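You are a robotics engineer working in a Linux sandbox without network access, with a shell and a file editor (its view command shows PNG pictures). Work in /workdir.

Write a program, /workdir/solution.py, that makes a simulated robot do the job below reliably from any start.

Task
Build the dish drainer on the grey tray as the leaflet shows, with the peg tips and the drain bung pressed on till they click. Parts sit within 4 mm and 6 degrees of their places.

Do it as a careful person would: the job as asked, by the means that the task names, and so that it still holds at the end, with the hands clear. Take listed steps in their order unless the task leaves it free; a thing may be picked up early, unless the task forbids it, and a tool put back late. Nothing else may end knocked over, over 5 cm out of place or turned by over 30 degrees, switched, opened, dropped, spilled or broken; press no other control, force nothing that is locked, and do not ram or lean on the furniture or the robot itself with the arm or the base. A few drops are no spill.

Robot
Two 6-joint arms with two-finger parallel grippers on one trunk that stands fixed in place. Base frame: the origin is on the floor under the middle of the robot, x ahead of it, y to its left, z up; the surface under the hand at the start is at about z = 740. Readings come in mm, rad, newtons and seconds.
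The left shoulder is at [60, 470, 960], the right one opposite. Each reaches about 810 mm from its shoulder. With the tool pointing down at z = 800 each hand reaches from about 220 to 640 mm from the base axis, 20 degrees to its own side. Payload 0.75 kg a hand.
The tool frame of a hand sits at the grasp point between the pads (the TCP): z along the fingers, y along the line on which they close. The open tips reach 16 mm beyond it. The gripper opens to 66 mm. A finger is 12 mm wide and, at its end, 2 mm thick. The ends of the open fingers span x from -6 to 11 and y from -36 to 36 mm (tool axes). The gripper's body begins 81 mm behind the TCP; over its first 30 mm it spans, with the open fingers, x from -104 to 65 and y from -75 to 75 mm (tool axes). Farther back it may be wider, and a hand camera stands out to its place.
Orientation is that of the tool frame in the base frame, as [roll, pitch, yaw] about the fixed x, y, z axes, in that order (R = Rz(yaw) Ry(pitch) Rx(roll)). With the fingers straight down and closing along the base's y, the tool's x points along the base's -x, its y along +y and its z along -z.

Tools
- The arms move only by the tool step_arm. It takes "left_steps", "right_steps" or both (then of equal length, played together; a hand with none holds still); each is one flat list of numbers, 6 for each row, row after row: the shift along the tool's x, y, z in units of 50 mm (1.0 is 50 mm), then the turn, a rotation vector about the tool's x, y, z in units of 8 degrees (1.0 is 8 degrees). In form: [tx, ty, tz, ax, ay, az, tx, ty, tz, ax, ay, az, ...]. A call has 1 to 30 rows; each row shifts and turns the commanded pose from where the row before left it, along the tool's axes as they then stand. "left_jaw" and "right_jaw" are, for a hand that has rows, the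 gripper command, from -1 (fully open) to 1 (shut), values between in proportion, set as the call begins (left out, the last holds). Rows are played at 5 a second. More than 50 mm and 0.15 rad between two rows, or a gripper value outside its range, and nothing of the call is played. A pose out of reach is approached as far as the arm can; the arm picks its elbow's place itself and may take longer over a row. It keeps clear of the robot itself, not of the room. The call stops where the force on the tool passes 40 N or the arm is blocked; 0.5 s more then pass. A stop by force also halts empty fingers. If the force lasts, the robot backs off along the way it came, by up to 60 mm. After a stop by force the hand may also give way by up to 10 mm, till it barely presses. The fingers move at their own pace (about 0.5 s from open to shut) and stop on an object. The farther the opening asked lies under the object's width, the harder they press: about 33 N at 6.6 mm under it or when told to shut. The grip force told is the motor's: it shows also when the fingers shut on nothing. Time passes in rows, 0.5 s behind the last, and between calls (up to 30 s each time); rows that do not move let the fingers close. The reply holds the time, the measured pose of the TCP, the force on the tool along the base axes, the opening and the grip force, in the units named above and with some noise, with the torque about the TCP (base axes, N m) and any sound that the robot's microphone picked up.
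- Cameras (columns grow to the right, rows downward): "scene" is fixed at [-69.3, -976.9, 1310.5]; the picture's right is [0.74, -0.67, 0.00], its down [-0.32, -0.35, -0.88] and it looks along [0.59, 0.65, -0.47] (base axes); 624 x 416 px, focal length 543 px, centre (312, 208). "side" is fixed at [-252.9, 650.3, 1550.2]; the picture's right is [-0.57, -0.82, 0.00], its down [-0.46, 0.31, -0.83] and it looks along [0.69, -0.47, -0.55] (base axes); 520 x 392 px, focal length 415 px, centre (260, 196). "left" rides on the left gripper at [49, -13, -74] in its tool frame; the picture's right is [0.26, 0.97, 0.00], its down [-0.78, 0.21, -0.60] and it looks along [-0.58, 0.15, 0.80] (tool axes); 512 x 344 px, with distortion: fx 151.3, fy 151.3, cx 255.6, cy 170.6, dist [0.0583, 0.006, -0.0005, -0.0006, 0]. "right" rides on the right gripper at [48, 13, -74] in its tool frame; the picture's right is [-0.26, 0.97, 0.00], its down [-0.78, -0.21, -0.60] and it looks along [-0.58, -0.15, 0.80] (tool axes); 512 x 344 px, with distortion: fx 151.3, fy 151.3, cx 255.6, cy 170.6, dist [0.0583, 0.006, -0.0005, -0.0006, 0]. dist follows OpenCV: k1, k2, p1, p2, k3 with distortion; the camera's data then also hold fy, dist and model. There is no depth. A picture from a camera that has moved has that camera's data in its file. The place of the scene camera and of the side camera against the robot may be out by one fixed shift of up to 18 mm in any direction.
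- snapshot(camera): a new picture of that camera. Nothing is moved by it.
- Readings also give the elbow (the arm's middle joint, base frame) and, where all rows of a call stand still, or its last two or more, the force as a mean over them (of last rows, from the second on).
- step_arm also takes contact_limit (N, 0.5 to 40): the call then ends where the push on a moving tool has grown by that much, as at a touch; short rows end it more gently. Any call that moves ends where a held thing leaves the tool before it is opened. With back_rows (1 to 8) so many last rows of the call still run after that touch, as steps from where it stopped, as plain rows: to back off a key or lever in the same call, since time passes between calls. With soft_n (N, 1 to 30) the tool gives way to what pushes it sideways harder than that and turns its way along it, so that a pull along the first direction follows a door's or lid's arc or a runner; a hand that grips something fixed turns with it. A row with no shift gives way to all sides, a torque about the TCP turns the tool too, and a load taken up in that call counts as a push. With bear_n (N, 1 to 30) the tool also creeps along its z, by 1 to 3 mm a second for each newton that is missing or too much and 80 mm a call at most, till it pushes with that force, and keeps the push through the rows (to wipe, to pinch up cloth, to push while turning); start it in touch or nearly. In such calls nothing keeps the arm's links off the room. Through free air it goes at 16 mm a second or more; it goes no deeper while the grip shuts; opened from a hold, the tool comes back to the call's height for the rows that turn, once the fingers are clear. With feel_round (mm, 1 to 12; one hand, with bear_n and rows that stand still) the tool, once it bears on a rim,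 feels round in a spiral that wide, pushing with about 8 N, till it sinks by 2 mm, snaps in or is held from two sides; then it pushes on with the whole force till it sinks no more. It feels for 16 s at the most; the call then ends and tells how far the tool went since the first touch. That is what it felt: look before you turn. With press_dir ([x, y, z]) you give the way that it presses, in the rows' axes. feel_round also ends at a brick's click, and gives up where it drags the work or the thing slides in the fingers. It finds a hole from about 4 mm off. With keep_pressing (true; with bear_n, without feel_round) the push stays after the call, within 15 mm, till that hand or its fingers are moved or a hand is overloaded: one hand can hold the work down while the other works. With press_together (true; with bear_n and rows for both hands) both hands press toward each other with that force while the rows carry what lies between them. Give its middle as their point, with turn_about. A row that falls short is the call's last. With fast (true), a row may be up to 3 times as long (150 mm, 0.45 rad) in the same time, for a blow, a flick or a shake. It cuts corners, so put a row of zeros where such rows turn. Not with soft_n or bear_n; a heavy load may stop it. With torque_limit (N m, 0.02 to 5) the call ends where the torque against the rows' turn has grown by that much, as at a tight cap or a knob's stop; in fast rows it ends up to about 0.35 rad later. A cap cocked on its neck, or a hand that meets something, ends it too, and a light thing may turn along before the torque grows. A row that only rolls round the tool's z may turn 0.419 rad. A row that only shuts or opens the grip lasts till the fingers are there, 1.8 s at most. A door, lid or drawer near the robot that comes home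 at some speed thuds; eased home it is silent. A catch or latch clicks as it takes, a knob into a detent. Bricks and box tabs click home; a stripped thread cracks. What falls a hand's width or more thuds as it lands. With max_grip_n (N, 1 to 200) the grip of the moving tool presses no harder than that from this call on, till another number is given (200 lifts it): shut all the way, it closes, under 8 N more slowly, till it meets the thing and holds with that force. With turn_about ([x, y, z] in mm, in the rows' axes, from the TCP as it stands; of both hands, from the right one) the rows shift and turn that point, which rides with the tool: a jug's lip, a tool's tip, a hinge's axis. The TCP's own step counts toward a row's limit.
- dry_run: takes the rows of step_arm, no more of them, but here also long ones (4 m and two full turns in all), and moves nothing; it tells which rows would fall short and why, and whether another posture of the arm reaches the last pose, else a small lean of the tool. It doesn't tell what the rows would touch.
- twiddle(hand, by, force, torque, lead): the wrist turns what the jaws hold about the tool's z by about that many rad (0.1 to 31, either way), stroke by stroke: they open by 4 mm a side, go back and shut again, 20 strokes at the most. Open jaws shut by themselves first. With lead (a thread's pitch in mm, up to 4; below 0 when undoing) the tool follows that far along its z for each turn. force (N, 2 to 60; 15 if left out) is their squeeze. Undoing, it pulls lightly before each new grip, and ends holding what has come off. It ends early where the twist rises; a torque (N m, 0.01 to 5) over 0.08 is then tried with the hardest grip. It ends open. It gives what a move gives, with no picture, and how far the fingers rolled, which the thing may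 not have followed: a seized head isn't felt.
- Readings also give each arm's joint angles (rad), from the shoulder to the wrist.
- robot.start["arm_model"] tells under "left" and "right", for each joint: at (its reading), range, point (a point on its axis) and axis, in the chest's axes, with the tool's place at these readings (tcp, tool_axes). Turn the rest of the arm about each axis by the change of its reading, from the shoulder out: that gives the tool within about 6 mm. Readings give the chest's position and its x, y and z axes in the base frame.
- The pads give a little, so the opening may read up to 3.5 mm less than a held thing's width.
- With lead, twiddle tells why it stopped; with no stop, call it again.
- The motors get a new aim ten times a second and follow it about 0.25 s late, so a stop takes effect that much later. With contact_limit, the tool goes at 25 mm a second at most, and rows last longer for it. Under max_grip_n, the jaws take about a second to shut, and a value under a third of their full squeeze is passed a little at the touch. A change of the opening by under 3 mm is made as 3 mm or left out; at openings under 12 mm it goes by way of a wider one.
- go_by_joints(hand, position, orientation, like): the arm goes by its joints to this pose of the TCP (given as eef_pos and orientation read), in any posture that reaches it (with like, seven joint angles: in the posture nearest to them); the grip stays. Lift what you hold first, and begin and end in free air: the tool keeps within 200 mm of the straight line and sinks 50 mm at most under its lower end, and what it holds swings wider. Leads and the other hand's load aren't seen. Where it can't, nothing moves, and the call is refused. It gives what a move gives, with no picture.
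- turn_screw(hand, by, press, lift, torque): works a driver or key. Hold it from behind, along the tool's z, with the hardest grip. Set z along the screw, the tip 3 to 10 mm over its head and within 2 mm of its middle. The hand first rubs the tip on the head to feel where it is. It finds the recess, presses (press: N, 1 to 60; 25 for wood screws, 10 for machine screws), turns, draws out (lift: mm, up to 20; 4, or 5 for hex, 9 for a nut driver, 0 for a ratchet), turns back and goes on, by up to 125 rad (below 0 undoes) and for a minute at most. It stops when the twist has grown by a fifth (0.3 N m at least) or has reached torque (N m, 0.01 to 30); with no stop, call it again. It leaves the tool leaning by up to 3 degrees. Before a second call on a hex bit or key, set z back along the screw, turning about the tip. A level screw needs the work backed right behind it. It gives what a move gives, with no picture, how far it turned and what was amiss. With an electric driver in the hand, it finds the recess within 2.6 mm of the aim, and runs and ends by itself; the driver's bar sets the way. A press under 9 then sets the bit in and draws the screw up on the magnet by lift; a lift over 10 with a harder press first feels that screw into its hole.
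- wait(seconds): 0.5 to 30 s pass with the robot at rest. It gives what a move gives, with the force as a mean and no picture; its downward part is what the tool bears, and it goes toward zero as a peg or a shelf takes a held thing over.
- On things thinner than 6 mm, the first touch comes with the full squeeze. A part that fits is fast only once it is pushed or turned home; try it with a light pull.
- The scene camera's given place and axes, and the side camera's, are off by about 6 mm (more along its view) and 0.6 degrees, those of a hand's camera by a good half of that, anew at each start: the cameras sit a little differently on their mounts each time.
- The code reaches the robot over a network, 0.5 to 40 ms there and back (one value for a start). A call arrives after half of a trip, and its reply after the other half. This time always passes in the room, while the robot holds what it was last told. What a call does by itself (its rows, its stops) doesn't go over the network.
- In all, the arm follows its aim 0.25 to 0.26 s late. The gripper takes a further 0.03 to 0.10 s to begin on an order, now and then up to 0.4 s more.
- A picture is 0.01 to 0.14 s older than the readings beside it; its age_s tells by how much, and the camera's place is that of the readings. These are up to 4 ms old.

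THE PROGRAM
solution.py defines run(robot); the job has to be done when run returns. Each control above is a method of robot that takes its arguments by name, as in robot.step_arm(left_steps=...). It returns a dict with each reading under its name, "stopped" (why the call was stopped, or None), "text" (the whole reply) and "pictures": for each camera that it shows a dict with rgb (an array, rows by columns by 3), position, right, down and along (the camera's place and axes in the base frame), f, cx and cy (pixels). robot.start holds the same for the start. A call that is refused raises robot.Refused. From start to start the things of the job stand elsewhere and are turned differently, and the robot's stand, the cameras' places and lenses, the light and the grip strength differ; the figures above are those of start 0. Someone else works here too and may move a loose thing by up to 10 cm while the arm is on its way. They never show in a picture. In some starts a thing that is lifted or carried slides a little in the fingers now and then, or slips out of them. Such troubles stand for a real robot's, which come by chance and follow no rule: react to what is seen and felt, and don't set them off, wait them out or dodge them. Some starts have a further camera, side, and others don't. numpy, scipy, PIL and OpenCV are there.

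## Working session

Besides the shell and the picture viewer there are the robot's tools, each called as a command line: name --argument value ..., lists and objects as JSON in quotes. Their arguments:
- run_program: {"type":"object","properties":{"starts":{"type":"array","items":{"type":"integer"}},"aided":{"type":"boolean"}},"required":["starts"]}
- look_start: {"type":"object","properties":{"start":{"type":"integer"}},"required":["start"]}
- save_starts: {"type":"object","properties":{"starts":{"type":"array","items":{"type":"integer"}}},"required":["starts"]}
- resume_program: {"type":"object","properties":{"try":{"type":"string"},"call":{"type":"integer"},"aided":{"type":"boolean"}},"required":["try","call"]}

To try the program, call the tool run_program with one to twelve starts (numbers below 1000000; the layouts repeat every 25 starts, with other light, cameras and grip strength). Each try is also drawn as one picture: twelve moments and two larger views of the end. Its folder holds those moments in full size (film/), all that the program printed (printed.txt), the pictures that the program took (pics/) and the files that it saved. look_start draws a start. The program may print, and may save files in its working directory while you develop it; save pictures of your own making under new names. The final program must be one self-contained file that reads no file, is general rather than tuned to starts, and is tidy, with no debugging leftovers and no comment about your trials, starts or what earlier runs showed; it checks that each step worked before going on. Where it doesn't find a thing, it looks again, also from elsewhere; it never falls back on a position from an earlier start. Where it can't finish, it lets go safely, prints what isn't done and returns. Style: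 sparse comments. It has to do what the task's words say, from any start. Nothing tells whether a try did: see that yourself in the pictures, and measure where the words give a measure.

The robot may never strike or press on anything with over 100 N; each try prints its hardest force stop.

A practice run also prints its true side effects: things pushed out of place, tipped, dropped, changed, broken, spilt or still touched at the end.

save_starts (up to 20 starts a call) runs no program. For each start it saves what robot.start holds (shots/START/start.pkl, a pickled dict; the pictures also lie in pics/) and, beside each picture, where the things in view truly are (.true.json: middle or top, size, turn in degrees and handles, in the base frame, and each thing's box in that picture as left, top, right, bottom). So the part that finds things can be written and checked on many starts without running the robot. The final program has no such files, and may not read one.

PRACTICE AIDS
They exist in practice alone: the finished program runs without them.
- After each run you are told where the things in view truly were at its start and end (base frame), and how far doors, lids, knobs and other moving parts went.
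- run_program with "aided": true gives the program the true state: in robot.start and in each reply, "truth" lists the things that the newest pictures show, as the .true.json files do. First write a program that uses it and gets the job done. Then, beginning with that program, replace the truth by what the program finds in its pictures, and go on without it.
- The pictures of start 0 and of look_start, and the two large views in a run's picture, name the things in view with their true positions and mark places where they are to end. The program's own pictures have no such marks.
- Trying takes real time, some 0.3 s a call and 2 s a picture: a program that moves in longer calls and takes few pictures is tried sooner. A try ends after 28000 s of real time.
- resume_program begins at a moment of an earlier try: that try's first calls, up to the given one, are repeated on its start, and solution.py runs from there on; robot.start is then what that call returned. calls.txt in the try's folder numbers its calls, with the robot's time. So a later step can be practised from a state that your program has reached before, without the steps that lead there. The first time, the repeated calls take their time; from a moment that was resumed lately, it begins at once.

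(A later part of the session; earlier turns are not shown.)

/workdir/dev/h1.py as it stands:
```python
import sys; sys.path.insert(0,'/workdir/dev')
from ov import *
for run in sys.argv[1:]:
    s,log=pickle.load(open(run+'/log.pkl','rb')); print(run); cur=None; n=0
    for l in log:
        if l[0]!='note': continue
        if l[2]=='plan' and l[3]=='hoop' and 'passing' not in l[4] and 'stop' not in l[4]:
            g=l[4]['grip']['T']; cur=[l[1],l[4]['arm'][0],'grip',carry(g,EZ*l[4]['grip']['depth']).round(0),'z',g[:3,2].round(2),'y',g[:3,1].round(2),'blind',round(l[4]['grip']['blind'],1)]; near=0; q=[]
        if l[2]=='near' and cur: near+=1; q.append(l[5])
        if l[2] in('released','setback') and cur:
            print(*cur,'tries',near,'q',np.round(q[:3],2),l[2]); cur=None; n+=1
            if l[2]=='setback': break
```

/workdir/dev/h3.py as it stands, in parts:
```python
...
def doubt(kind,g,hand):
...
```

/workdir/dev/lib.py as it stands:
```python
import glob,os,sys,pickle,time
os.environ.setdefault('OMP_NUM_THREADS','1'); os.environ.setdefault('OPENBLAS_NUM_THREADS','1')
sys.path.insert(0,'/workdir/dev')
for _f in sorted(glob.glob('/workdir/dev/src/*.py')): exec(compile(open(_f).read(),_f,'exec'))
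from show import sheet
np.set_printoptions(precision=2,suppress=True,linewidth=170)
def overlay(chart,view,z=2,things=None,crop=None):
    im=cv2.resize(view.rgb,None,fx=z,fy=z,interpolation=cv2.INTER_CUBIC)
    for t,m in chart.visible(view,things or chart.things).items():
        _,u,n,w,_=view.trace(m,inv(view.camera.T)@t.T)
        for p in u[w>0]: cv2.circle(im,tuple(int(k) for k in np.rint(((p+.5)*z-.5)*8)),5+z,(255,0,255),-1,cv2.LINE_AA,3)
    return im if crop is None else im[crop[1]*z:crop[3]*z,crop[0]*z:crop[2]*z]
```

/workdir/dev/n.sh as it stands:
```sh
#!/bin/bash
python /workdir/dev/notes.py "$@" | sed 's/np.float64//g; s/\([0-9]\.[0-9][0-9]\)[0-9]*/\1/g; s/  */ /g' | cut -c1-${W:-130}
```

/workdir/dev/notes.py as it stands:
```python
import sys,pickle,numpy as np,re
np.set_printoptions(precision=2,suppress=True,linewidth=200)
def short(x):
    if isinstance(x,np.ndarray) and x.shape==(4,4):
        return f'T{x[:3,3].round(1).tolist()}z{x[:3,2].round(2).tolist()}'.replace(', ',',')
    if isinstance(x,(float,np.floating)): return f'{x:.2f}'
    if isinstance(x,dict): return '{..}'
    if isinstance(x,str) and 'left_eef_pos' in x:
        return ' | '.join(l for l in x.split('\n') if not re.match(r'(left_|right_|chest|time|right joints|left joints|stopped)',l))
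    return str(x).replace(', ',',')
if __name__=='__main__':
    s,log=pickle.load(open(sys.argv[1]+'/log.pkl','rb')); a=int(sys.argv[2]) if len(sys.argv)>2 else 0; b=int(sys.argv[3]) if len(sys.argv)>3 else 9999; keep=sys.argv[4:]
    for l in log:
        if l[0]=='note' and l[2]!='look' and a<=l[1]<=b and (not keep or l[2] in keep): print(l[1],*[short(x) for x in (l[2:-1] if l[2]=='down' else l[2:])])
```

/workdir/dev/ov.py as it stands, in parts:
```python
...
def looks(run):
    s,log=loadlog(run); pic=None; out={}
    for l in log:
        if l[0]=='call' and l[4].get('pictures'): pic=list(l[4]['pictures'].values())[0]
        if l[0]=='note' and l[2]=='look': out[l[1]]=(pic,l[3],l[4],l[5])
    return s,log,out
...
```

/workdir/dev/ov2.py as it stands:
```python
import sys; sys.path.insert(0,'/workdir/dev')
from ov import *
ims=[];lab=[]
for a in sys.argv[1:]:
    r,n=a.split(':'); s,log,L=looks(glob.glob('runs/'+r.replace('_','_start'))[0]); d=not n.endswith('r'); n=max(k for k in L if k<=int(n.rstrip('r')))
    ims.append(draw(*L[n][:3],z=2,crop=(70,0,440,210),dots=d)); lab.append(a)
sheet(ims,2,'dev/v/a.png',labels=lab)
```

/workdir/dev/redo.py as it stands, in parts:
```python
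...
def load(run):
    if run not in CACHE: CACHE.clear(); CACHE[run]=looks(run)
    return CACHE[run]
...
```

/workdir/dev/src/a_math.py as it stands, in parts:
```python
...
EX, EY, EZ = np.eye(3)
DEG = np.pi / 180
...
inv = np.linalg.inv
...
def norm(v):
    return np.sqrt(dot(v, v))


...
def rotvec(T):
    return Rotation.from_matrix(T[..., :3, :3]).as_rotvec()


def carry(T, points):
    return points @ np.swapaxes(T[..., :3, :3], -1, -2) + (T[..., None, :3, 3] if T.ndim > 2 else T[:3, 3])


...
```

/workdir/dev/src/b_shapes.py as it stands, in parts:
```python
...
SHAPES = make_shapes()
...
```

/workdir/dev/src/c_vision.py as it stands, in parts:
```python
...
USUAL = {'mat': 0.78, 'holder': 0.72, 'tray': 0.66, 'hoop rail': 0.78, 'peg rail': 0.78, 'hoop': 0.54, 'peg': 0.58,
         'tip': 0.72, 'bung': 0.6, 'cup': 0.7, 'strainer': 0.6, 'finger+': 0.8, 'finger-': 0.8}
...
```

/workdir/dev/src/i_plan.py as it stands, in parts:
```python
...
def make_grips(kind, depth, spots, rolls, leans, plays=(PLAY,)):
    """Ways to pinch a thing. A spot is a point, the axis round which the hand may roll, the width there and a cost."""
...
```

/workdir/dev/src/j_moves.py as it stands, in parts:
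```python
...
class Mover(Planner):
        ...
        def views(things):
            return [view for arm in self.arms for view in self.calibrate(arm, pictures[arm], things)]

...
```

View /workdir/dev/v/a.png

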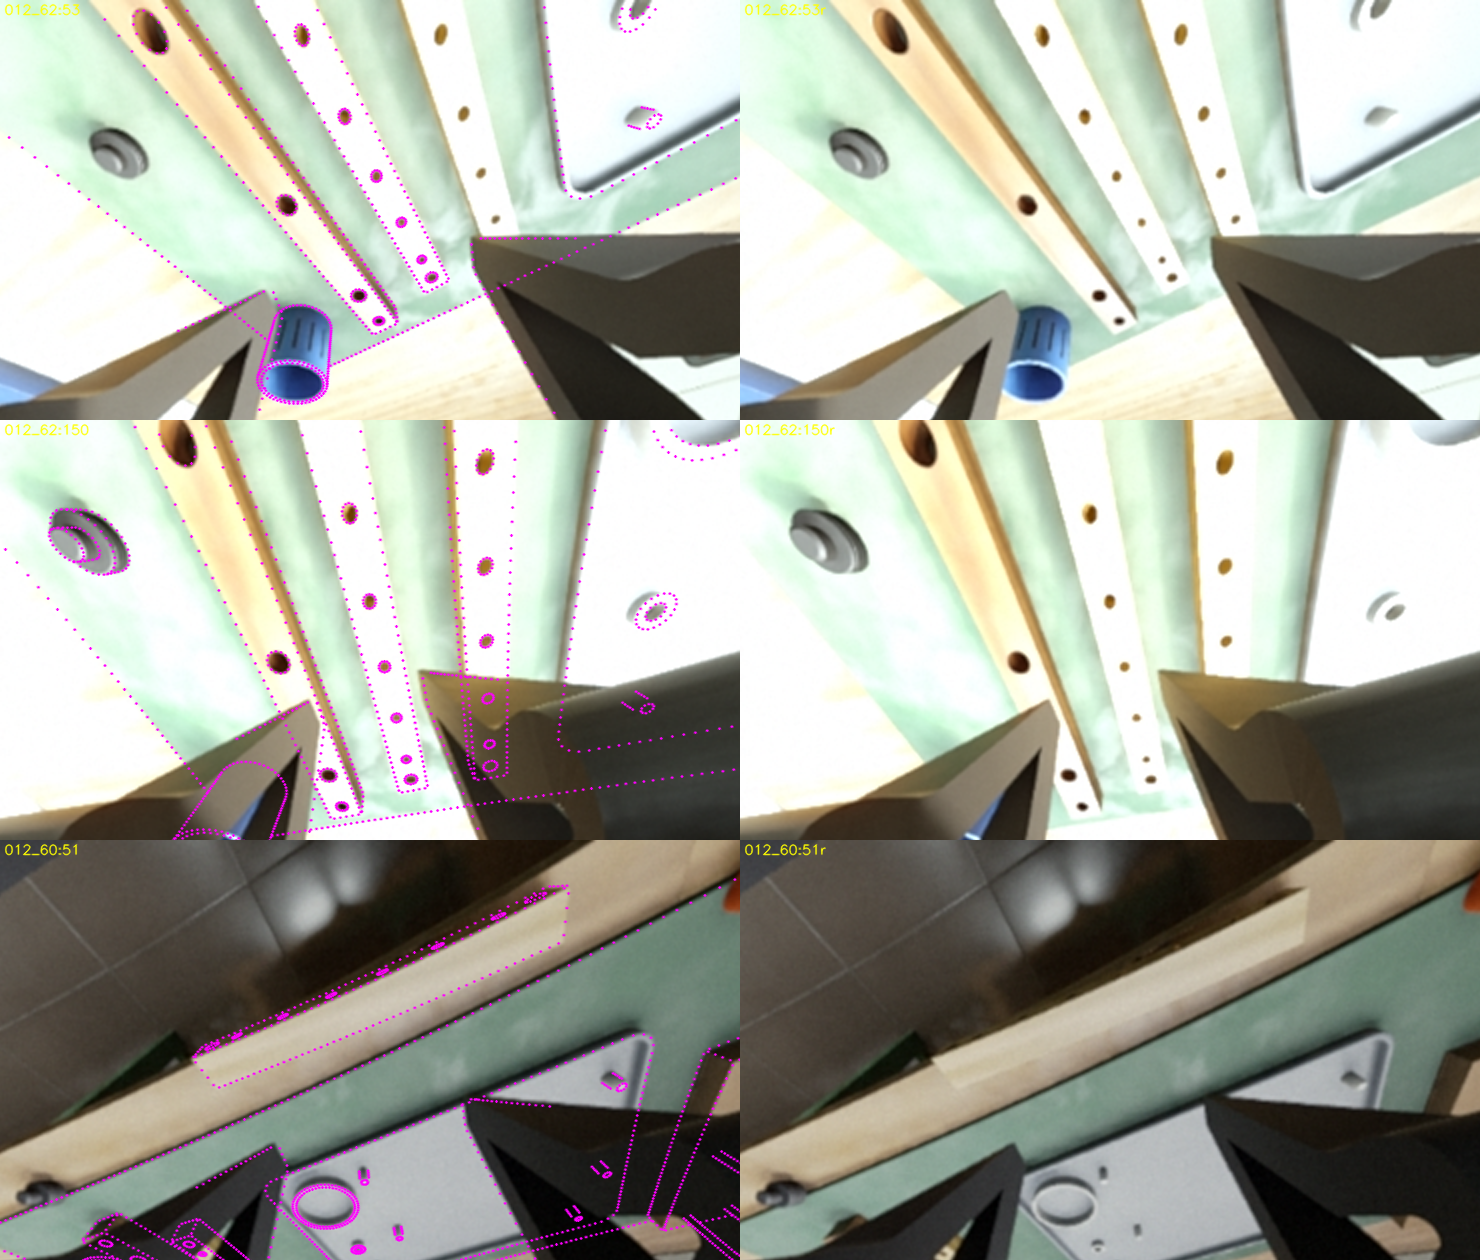

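```bash
cd /workdir; dev/n.sh runs/012_start60 148 246 near down | cut -c1-100 | head -24; dev/n.sh runs/012_start60 700 881 find plan setback released | cut -c1-100 | tail -14; echo; dev/n.sh runs/012_start54 1900 2030 find plan setback released | cut -c1-100 | head -24;  dev/n.sh runs/012_start54 0 60 find | grep bung; echo; dev/n.sh runs/012_start67 1100 1335 find plan setback released push | cut -c1-100 | head -40
```

```text
170 near [0. 0.] [ 0.02 -0.1 19.27] 0.96
171 down 14.50 [ 0.78 0.34 18.04] [ 2.5 -0.9 10.1]
178 near [0. 0.] [-0.16 -0.23 19.89] 0.96
179 down 14.50 [-0.12 0.43 17.89] [-0.6 -1.8 10. ]
184 near [0.54 0.84] [ 0.33 1.18 19.82] 0.96
185 down 14.50 [ 0.99 1.72 18.31] [-0.4 -1.4 10.7]
194 near [-0.84 0.54] [-1.17 0.47 19.28] 0.95
195 down 14.50 [-0.58 0.86 17.91] [ 0.5 -1.2 9.7]
200 near [-0.54 -0.84] [-0.62 -0.88 19.6 ] 0.97
201 down 14.50 [ 0.28 -0.13 18.22] [ 1.3 -0.3 8.8]
208 near [ 0.84 -0.54] [ 0.82 -0.65 19.55] 0.96
209 down 14.50 [ 1.63 0.41 17.79] [ 1.7 0.3 13.2]
218 near [-0.61 1.8 ] [-0.52 1.41 19.09] 0.97
219 down 14.50 [-0.3 2.44 17.85] [-1.8 -1.8 8.6]
224 near [-1.86 0.37] [-1.78 -0.05 19.46] 0.97
225 down 14.50 [-2.54 0.22 18.27] [-1.2 -2.5 9.8]
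230 near [-1.25 -1.43] [-1.34 -1.77 19.39] 0.96
231 down 14.50 [-0.26 -1.18 17.76] [ 0.2 -1.3 6.7]
238 near [ 0.61 -1.8 ] [ 0.43 -1.9 19.54] 0.96
239 down 14.50 [ 0.36 -2.31 14.79] [ 1.6 -1. 3.4]
240 down 11.50 [ 0.26 -2.94 10.72] [-0.3 -1.1 1.6]
241 down 8.00 [-1.16 -2.77 6.24] [-0.3 -1.1 1.9]
242 down 3.00 [-0.9 -2.77 1.64] [-0.7 -0.6 1.7]
243 down -0.50 [-0.54 -2.26 0.54] [-1. -1.4 6.7]
765 find hoop rail 20 0.65 T[477.7,-234.1,781.0]z[1.0,0.01,-0.01] 2
765 find hoop rail 20 0.65 T[477.5,-233.6,780.6]z[1.0,0.01,-0.0] 29
769 find hoop rail 20 0.67 T[477.8,-233.5,780.3]z[1.0,0.01,-0.01] 2
769 plan hoop rail {..}
773 setback the hoop rail is not where it was
781 find hoop rail 20 0.63 T[477.5,-233.0,779.9]z[1.0,0.01,-0.01] 3
785 find hoop rail 20 0.69 T[477.8,-232.5,779.5]z[1.0,0.01,-0.01] 2
785 plan hoop rail {..}
818 plan hoop rail {..}
832 plan hoop rail {..}
846 plan hoop rail {..}
860 plan hoop rail {..}
863 setback the tray is not where it was
871 find tray 15 1.06 T[468.9,-265.8,748.2]z[0.01,-0.01,1.0] 3

1901 released tip [ 0.12 -0.06 0.48] 0.95 53.33 True
1901 plan tip {..}
1917 setback the holder is not where it was
1927 find holder 5 0.79 T[551.9,97.6,750.1]z[0.01,0.01,1.0] 3
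1931 find holder 5 0.89 T[551.2,96.6,750.3]z[-0.0,0.01,1.0] 2
1936 setback no tip can be brought there
1944 find tip 21 0.92 T[464.9,99.6,772.6]z[-0.02,0.01,1.0] 3
1948 find tip 21 0.94 T[464.7,99.5,772.0]z[-0.01,0.02,1.0] 2
1948 plan tip {..}
1980 released tip [0.19 0.02 0.6 ] 0.97 49.46 True
1980 plan bung {..}
1991 setback the grip missed the bung
2001 find bung 24 1.12 T[274.7,-512.3,753.7]z[-0.65,0.76,-0.01] 3
2005 find bung 24 1.10 T[274.8,-512.2,753.7]z[-0.64,0.77,-0.01] 2
2005 plan bung {..}
2016 setback the grip missed the bung
2026 find bung 24 1.17 T[273.6,-512.8,753.4]z[-0.64,0.77,-0.01] 3
2030 find bung 24 1.08 T[273.7,-512.8,753.5]z[-0.64,0.77,-0.01] 2
2030 plan bung {..}
53 find bung 24 1.17 T[277.3,-510.5,754.6]z[-0.68,0.73,-0.0] 16
57 find bung 24 1.07 T[277.3,-510.5,755.4]z[-0.67,0.74,-0.0] 2

1103 released tip [ 0.06 -0.04 0.12] 0.89 56.35 True
1103 plan tip {..}
1118 setback the tray is not where it was
1127 find tray 15 1.01 T[487.0,-258.1,752.2]z[-0.01,0.0,1.0] 3
1127 plan tip {..}
1141 plan tip {..}
1171 push 6 [-0.78 1.17 4.72] [ 2.6 1.3 11.1] 18.50 
1172 push 10 [-1.86 1.11 3.02] [ 1.8 1. 13.6] 18.50 
1173 push 14 [-3.78 0.18 -1.18] [ 6. 3.1 19.8] 18.50 heard: snap
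1177 released tip [-0.05 0.04 -0.23] 0.88 56.34 True
1177 plan tip {..}
1203 push 6 [-1.13 -0.05 2.43] [-0.4 0.8 11.1] 18.50 
1204 push 10 [-0.95 -1.41 -2.17] [ 3.8 -1. 16.6] 18.50 heard: snap
1208 released tip [ 0.05 -0.04 -0.31] 0.93 56.28 True
1208 plan bung {..}
1218 setback the bung slipped out
1226 find bung 24 0.86 T[297.2,-647.9,741.9]z[0.0,-0.0,1.0] 3
1230 find bung 24 0.89 T[296.5,-647.9,743.2]z[0.04,0.03,1.0] 2
1230 plan bung {..}
1266 push 6 [0.66 0.42 2.09] [ 1.1 0. 12. ] 11.60 
1267 push 10 [0.55 0.5 0.8 ] [ 2.1 0.3 13.5] 11.60 
1268 push 14 [ 0.68 0.42 -2.48] [ 2.8 0.3 15.5] 11.60 heard: snap
1272 released bung [-0.04 0.03 -0.19] 0.89 57.72 True
1272 plan cup {..}
1332 released cup [-0.14 0.06 -0.04] 0.85 142.60 False
1332 plan strainer {..}
```

```bash
cd /workdir; python dev/ov2.py 012_54:1985 012_54:1987 012_60:166 012_60:236 012_67:1287 012_67:1320; dev/n.sh runs/012_start67 1272 1332 near down | cut -c1-100 | head -30; python - <<'EOF'
import pickle,numpy as np
np.set_printoptions(precision=2,suppress=True)
s,log=pickle.load(open('runs/012_start54/log.pkl','rb'))
for l in log:
    if 1980<=l[1]<=1991:
        if l[0]=='call' and 'right_width' in l[4]: print(l[1],l[2],l[4]['right_eef_pos'],l[4]['right_width'],l[4]['right_ft_force'])
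        if l[0]=='note' and l[2]=='plan': print(l[4]['tool'],l[4]['grip'])
EOF
```

```text
1293 near [0. 0.] [ 0.22 0.12 15.59] 0.76
1294 down 10.50 [-0.72 0.71 12.23] [-3.1 -0.3 7.4]
1295 down 7.50 [-1.27 1.74 11.32] [-3.4 -0.3 9.8]
1300 near [0. 0.] [ 0.14 0.22 15.93] 0.74
1301 down 10.50 [-0.93 1.05 12.57] [-2.9 -0.6 9.3]
1302 down 7.50 [-1.64 1.48 11.15] [-3.5 -2.5 11.7]
1311 near [0.54 0.84] [ 0.12 0.84 15.49] 0.79
1312 down 10.50 [-0.56 1.73 12.87] [-5. -2.1 9.5]
1319 near [-0.84 0.54] [-1.23 0.74 15.72] 0.85
1320 down 10.50 [-1.5 -0.14 13.89] [-0.7 -3. 9.1]
1325 near [-0.54 -0.84] [-0.72 -0.47 15.09] 0.94
1326 down 10.50 [-2.23 -0.67 10.81] [ 0.9 -0.3 2. ]
1327 down 7.50 [-2.69 -0.61 7.15] [-0.1 -0.2 1.6]
1328 down 4.00 [-2.75 -0.77 4.2 ] [-1.4 -0.6 4.2]
1329 down -0.50 [-2.38 0.26 3.32] [-2.7 -1.6 9.6]
[[   0.48   -0.73   -0.49  269.38]
 [  -0.74   -0.64    0.22 -501.17]
 [  -0.48    0.26   -0.84  763.  ]
 [   0.      0.      0.      1.  ]] {'T': array([[ 0.5 ,  0.  ,  0.87, -9.96],
       [ 0.  ,  1.  ,  0.  ,  0.  ],
       [-0.87,  0.  ,  0.5 , 11.75],
       [ 0.  ,  0.  ,  0.  ,  1.  ]]), 'width': 12, 'opening': 25.0, 'cost': 1.0, 'depth': 11.5, 'blind': np.float64(1.8738738738738738)}
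1981 step_arm [379.1, -491.8, 908.0] 25.5 [7.4, 0.2, -1.4]
1982 step_arm [292.4, -513.4, 851.6] 25.5 [2.2, -1.2, 3.2]
1984 step_arm [292.1, -512.3, 796.7] 25.5 [1.5, -1.2, 2.2]
1986 step_arm [276.6, -504.1, 769.7] 25.5 [2.8, -1.7, 2.3]
1988 go_by_joints [276.4, -504.3, 769.8] 25.5 [-2.9, 0.5, -2.9]
1989 go_by_joints [270.4, -501.5, 759.9] 25.5 [2.1, -0.1, 2.2]
1990 step_arm [269.7, -500.9, 759.1] 19.2 [-1.1, 0.0, 5.2]
1991 step_arm [268.8, -502.0, 759.5] 24.3 [4.9, -5.2, 13.2]
```

View /workdir/dev/v/a.png

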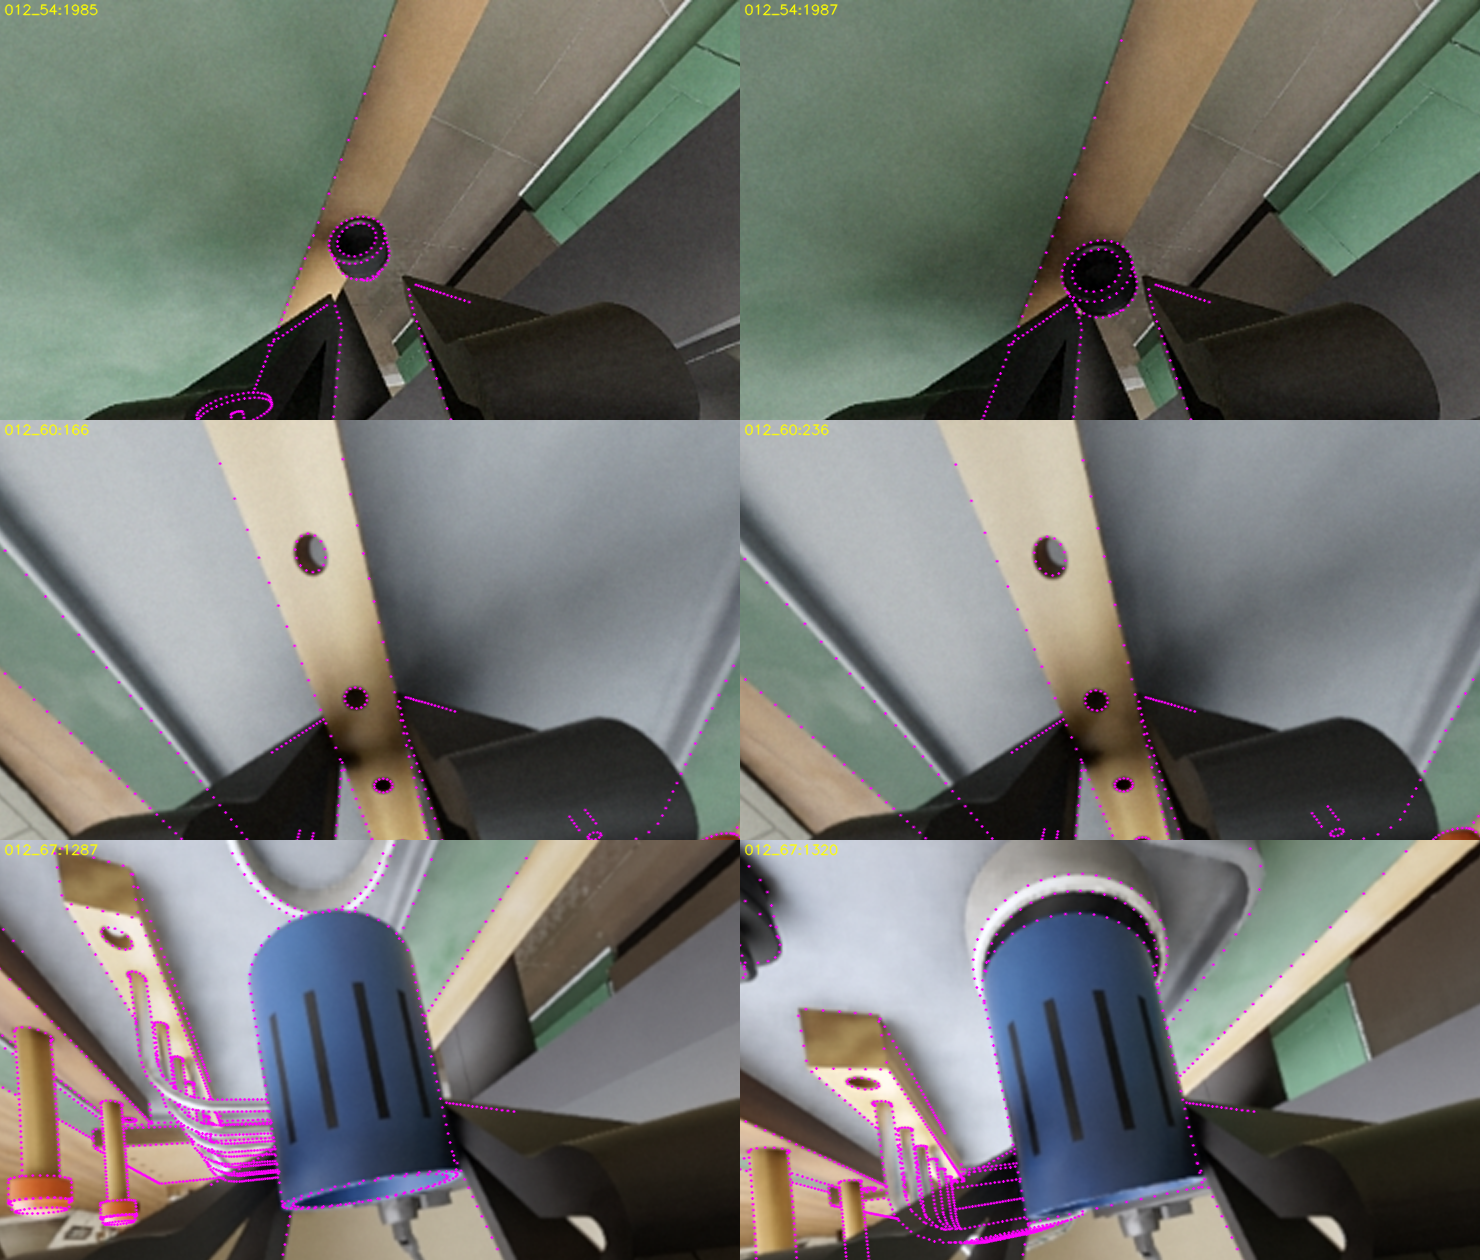

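```bash
cd /workdir; cat > dev/h4.py <<'EOF'
import sys; sys.path.insert(0,'/workdir/dev')
from ov import *
s,log,L=looks(glob.glob('runs/'+sys.argv[1].replace('_','_start'))[0]); a,b=int(sys.argv[2]),int(sys.argv[3])
for n,(pic,hand,st,u) in L.items():
    if a<=n<=b:
        A=st['arms'][hand]; tr=[t for t in st['things'] if t[0]=='tray'][0]; h=A['held']
        o=f"{n} {hand[0]} tool {A['T'][:3,3].round(0)} tray {tr[1][:3,3].round(1)} q{tr[2]/USUAL['tray']:.2f}/{tr[3]:.0f}"
        if h is not None:
            t=st['things'][h]; X=inv(A['T'])@t[1]; X0=globals().setdefault('X0_%d%s'%(h,hand),X); o+=f" held {carry(X,SHAPES[t[0]].middle).round(1)} rot {(rotvec(X@inv(X0))/DEG).round(1)} q{t[2]/USUAL[t[0]]:.2f}/{t[3]:.0f}"
        print(o)
EOF
python dev/h4.py 012_60 140 250 | sed 's/  */ /g'; python dev/h4.py 012_71 345 470 | sed 's/  */ /g'
```

```text
140 r tool [ 317. -599. 885.] tray [ 477.4 -265.6 750.6] q1.07/92
142 r tool [ 303. -612. 886.] tray [ 477.4 -265.6 750.5] q0.00/0
144 r tool [ 309. -580. 884.] tray [ 477.2 -265.6 750.6] q0.79/107
146 r tool [ 328. -603. 811.] tray [ 477.2 -265.6 750.5] q0.00/0
148 r tool [ 311. -620. 810.] tray [ 477.2 -265.6 750.5] q0.00/0
150 r tool [ 506. -535. 867.] tray [ 477. -265.8 750.5] q1.14/91
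152 r tool [ 507. -535. 813.] tray [ 477. -265.6 750.5] q1.00/72
154 r tool [ 507. -535. 778.] tray [ 477.1 -265.5 750.4] q1.07/23
159 r tool [ 506. -535. 799.] tray [ 477.1 -265.5 750.4] q1.06/67 held [0. 0.1 8.3] rot [ 0. -0. 0.] q0.83/135
161 r tool [ 495. -227. 857.] tray [ 476.8 -265.5 750.4] q1.09/50 held [0. 0.1 8.4] rot [-0.3 -0. -0. ] q0.87/135
163 r tool [ 495. -229. 803.] tray [ 476. -263.8 750.4] q1.25/46 held [0. 0.2 8.4] rot [-0.5 -0.1 -0. ] q0.98/135
166 r tool [ 494. -225. 798.] tray [ 476. -263.3 750.2] q1.14/46 held [0. 0.2 8.4] rot [-0.5 -0.1 -0.1] q0.98/135
174 r tool [ 494. -225. 796.] tray [ 476.2 -263.1 750.1] q1.22/47 held [0. 0.3 8.4] rot [-0.6 0.2 -0. ] q0.98/135
182 r tool [ 495. -224. 797.] tray [ 476. -263.4 750.2] q1.18/47 held [0. 0.3 8.4] rot [-0.6 0.5 -0. ] q0.98/135
188 r tool [ 494. -225. 796.] tray [ 476. -263.4 750.2] q1.18/46 held [0.1 0.3 8.4] rot [-0.5 0.8 -0. ] q0.98/135
198 r tool [ 494. -226. 797.] tray [ 476. -263.4 750.2] q1.25/46 held [0.1 0.3 8.4] rot [-0.5 1.1 -0. ] q0.99/134
204 r tool [ 495. -225. 797.] tray [ 476.1 -263.4 750.2] q1.23/46 held [0.1 0.3 8.4] rot [-0.5 1.3 0. ] q0.98/134
212 r tool [ 493. -224. 797.] tray [ 475.1 -263.8 750.3] q1.22/47 held [0.1 0.3 8.4] rot [-0.5 1.5 0. ] q0.99/134
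222 r tool [ 492. -225. 798.] tray [ 475.3 -263.7 750.3] q1.27/45 held [0.1 0.3 8.4] rot [-0.5 1.7 0. ] q0.99/134
228 r tool [ 492. -228. 797.] tray [ 475.3 -263.7 750.3] q1.27/46 held [0.1 0.4 8.4] rot [-0.5 2. -0. ] q0.98/133
234 r tool [ 494. -228. 797.] tray [ 474.9 -263.8 750.3] q1.23/48 held [0.1 0.4 8.5] rot [-0.5 2.4 -0. ] q0.98/133
246 r tool [ 492. -230. 817.] tray [ 472.9 -264. 750.3] q1.27/49
250 r tool [ 274. -274. 927.] tray [ 473.4 -264.9 750.4] q0.97/259
346 l tool [560. 246. 858.] tray [ 476. -156. 749.9] q1.00/7
351 l tool [564. 241. 877.] tray [ 476. -155.9 749.9] q1.05/6 held [ 9.9 15.2 46. ] rot [-0. 0. 0.] q1.29/72
355 l tool [ 322. 15. 1008.] tray [ 476.4 -156.2 749.8] q1.14/155 held [ 9.3 14.9 47.2] rot [ 0.7 -0.7 0.2] q1.20/71
358 r tool [ 369. -46. 1046.] tray [ 476.4 -156.2 749.8] q0.00/0
360 r tool [ 363. -27. 1017.] tray [ 476.4 -156.2 749.8] q0.00/0
366 r tool [ 358. -16. 1008.] tray [ 476.4 -156.2 749.8] q0.00/0 held [-3.2 16.9 58.4] rot [ 0. -0. -0.] q0.93/94
370 r tool [ 403. -204. 930.] tray [ 476.3 -156. 749.8] q0.98/95 held [-4. 16.1 63. ] rot [ 0.8 -1.3 0. ] q1.00/93
372 r tool [ 402. -202. 878.] tray [ 476.2 -156. 749.8] q0.96/163 held [-3.8 16.1 64.7] rot [ 0.7 -1.3 0. ] q1.07/93
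375 r tool [ 401. -201. 874.] tray [ 476.2 -155.9 749.8] q0.95/163 held [-3.4 16. 64.9] rot [ 0.8 -0.9 0.1] q1.13/94
391 r tool [ 401. -201. 874.] tray [ 476.3 -155.9 749.8] q0.96/163 held [-5.8 13.3 66.6] rot [ 3.6 -3.6 0.3] q1.10/90
403 r tool [ 401. -200. 875.] tray [ 476.6 -155.9 749.9] q0.85/165 held [-8.2 10.8 67.5] rot [ 6. -5.7 0.9] q1.08/86
419 r tool [ 399. -200. 876.] tray [ 476.7 -155.7 749.9] q0.85/170 held [-10.4 8.3 68. ] rot [ 8.6 -8.8 1.4] q1.14/84
435 r tool [ 401. -203. 877.] tray [ 476.7 -155.9 749.9] q0.86/174 held [-13.7 6.3 69.3] rot [ 10.6 -11.6 1.9] q1.12/77
451 r tool [ 401. -203. 879.] tray [ 476.7 -155.9 749.8] q0.93/175 held [-16.2 5.1 70. ] rot [ 11.7 -14.1 2.7] q1.08/70
462 r tool [ 400. -201. 880.] tray [ 476.8 -156.1 749.8] q0.94/176 held [-15.8 4.6 70. ] rot [ 12.3 -12.5 2.2] q1.11/71
```

```bash
cd /workdir/dev; sed -i '/^rows=\[\]/,$d' h3.py; cat > h5.py <<'EOF'
from h3 import *
for x in (0,18,-18):
  print('spot',x,'leans',list(range(-45,61,15)))
  for roll in (-60,-40,-30,-20,0,20,30,40,60):
    o=[]
    for lean in range(-45,61,15):
        g=make_grips('hoop',7,[((x,0,88),EX,6,0)],[roll],[lean])
        o.append(f"{norm(doubt('hoop',g[0],'right')[:2]):.1f}/{carry(g[0].T,np.array([48,13,-74.]))[1]:4.0f}" if g else '    -   ')
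    print(f'{roll:4d}',*o)
EOF
python h5.py
```

```text
spot 0 leans [-45, -30, -15, 0, 15, 30, 45, 60]
 -60 1.0/  27 1.3/  46 1.7/  63 1.6/  77 2.2/  85 2.4/  88 2.7/  85 0.7/  78
 -40 1.1/  25 1.4/  40 1.3/  52 0.6/  62 1.7/  68 1.9/  70 2.2/  69 2.4/  63
 -30 1.2/  23 1.4/  34 1.2/  44 0.6/  52 1.6/  57 1.8/  58 2.1/  57 2.3/  52
 -20 1.2/  20 1.4/  28 0.9/  35 0.9/  40 1.5/  43 1.8/  44 2.0/  43 2.2/  40
   0 1.2/  13 1.3/  13 0.7/  13 1.3/  13 1.5/  13 1.7/  13 1.9/  13 4.0/  13
  20 1.2/   4 2.8/  -4 0.7/ -10 1.4/ -15 1.6/ -19 1.8/ -20 2.0/ -19 4.0/ -16
  30 3.0/  -0 0.6/ -12 0.7/ -22 1.5/ -29 1.7/ -34 1.8/ -36 2.1/ -34 3.7/ -30
  40 1.3/  -5 0.5/ -20 0.7/ -32 1.6/ -42 1.8/ -48 2.0/ -51 2.2/ -49 2.4/ -43
  60 1.0/ -14 0.5/ -33 0.9/ -50 2.0/ -64 2.1/ -72 2.2/ -75 2.5/ -72 2.6/ -65
spot 18 leans [-45, -30, -15, 0, 15, 30, 45, 60]
 -60 0.8/  27 1.3/  46 1.9/  63 1.9/  77 0.7/  85 2.0/  88 2.3/  85     -   
 -40 0.9/  25 1.3/  40 1.7/  52 0.7/  62 0.7/  68 1.6/  70 1.9/  69 2.2/  63
 -30 0.9/  23 1.3/  34 1.6/  44 0.5/  52 0.7/  57 1.5/  58 1.8/  57 2.1/  52
 -20 0.9/  20 1.3/  28 1.6/  35 0.5/  40 1.2/  43 1.5/  44 1.7/  43 2.0/  40
   0 1.0/  13 1.3/  13 1.4/  13 0.7/  13 1.1/  13 1.3/  13 1.6/  13 3.0/  13
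  20 0.9/   4 3.7/  -4 0.7/ -10 0.8/ -15 1.1/ -19 1.4/ -20 1.7/ -19 3.0/ -16
  30 2.6/  -0 1.2/ -12 0.5/ -22 0.7/ -29 1.2/ -34 1.5/ -36 1.8/ -34 2.0/ -30
  40 1.1/  -5 1.0/ -20 0.4/ -32 0.7/ -42 1.3/ -48 1.6/ -51 1.9/ -49 2.1/ -43
  60 0.7/ -14 0.9/ -33 0.4/ -50 0.6/ -64 1.5/ -72 1.8/ -75 2.1/ -72     -   
spot -18 leans [-45, -30, -15, 0, 15, 30, 45, 60]
 -60 1.3/  27 1.2/  46 1.3/  63 3.5/  77 3.5/  85 3.5/  88 3.5/  85 0.7/  78
 -40 1.4/  25 1.6/  40 0.6/  52 2.7/  62 2.7/  68 2.8/  70 3.0/  69 3.0/  63
 -30 1.4/  23 1.6/  34 0.7/  44 2.4/  52 2.5/  57 2.7/  58 2.8/  57 3.2/  52
 -20 1.5/  20 1.6/  28 0.8/  35 2.3/  40 2.4/  43 2.6/  44 2.7/  43 4.8/  40
   0 1.4/  13 0.8/  13 1.5/  13 2.1/  13 2.4/  13 2.5/  13 4.7/  13 5.7/  13
  20 1.4/   4 1.9/  -4 2.2/ -10 2.3/ -15 2.5/ -19 2.7/ -20 4.7/ -19 3.5/ -16
  30 2.0/  -0 0.8/ -12 2.5/ -22 2.5/ -29 2.7/ -34 2.8/ -36 3.3/ -34 2.6/ -30
  40 0.8/  -5 0.7/ -20 2.7/ -32 2.8/ -42 2.9/ -48 3.0/ -51 3.1/ -49 2.9/ -43
  60 0.6/ -14 0.7/ -33 3.4/ -50 3.4/ -64 3.4/ -72 3.5/ -75 2.4/ -72 2.1/ -65
```

```bash
cd /workdir
cat dev/s2.py dev/rp.py; ls runs; du -sh runs; df -h /workdir | tail -1
```

```text
"""Survey offline from the sweep pictures only (no close views)."""
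from rp import *
import resource
def survey(run):
    r=Replay(run,60); w=Builder(r); out=[]
    def confirm(t,v): t.lost=False; return True
    w.confirm=confirm; w.locate=lambda t:False
    _f=w.find
    def find(t,m,*a):
        t0=time.time(); q=_f(t,m,*a); out.append(f"{t.kind}:{q:.2f}({t.T[0,3]:.0f},{t.T[1,3]:.0f},{t.T[2,3]-w.mat.T[2,3]:.0f})@{np.degrees(np.arccos(t.T[2,2].clip(-1,1))):.0f} {time.time()-t0:.0f}s"); return q
    w.find=find; t0=time.time()
    try: w.survey()
    except End as e: out.append(f'end {e}')
    print(run[5:],f'matz {w.mat.T[2,3]:.1f}',*out,f'| {time.time()-t0:.0f}s',resource.getrusage(0).ru_maxrss//1000,'MB',flush=True); return w
if __name__=='__main__':
    for run in sys.argv[1:]: survey('runs/'+run)
"""Replay(run,limit): serves the logged replies in order."""
from ov import *
class End(BaseException): pass
class Refused(Exception): pass
class Replay:
    Refused=Refused
    def __init__(s,run,limit=1e9):
        s.start,log=loadlog(run); s.calls=[l for l in log if l[0] in('call','refused')]; s.n=0; s.limit=limit; s.run=run
    def __getattr__(s,name):
        def f(**k):
            if s.n>=min(s.limit,len(s.calls)) or s.calls[s.n][2]!=name: raise End(s.n)
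            l=s.calls[s.n]; s.n+=1
            if l[0]=='refused': raise Refused(l[4])
            r=dict(l[4])
            if r.get('pictures'): r['pictures']={n:decode(p) for n,p in r['pictures'].items()}
            return r
        return f
if __name__=='__main__':
    import cProfile,pstats,resource
    r=Replay(sys.argv[1],int(sys.argv[2])); w=Builder(r); pr=cProfile.Profile(); pr.enable()
    w.trace=lambda *a: a[0] in('surveyed','released') and print(a[0],r.n,round(time.process_time()),resource.getrusage(0).ru_maxrss//1000,'MB')
    try: w.build()
    except End as e: print('end',e)
    pr.disable(); print(resource.getrusage(0).ru_maxrss//1000,'MB',time.process_time())
    import io; b=io.StringIO(); pstats.Stats(pr,stream=b).sort_stats('cumtime').print_stats(42); print('\n'.join(l.replace('/workdir/dev/src/','')[:110] for l in b.getvalue().split('\n')[6:] if l))
003_start0
004_start0
004_start3
004_start5
005_start0
005_start1
005_start2
005_start3
005_start5
005_start9
006_start0
006_start1
006_start10
006_start12
006_start13
006_start16
006_start17
006_start18
006_start19
006_start21
006_start24
006_start7
007_start0
007_start15
007_start5
008_start0
008_start12
008_start14
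008_start15
009_start0
009_start12
009_start18
010_start1
010_start12
010_start17
010_start18
010_start4
010_start6
010_start8
011_start27
011_start28
011_start29
011_start30
011_start32
011_start33
011_start35
011_start38
011_start42
011_start43
011_start44
011_start49
012_start51
012_start54
012_start60
012_start62
012_start67
012_start68
012_start71
012_start73
2.6G	runs
/dev/vda        252G  4.8G   77G   6% /
```

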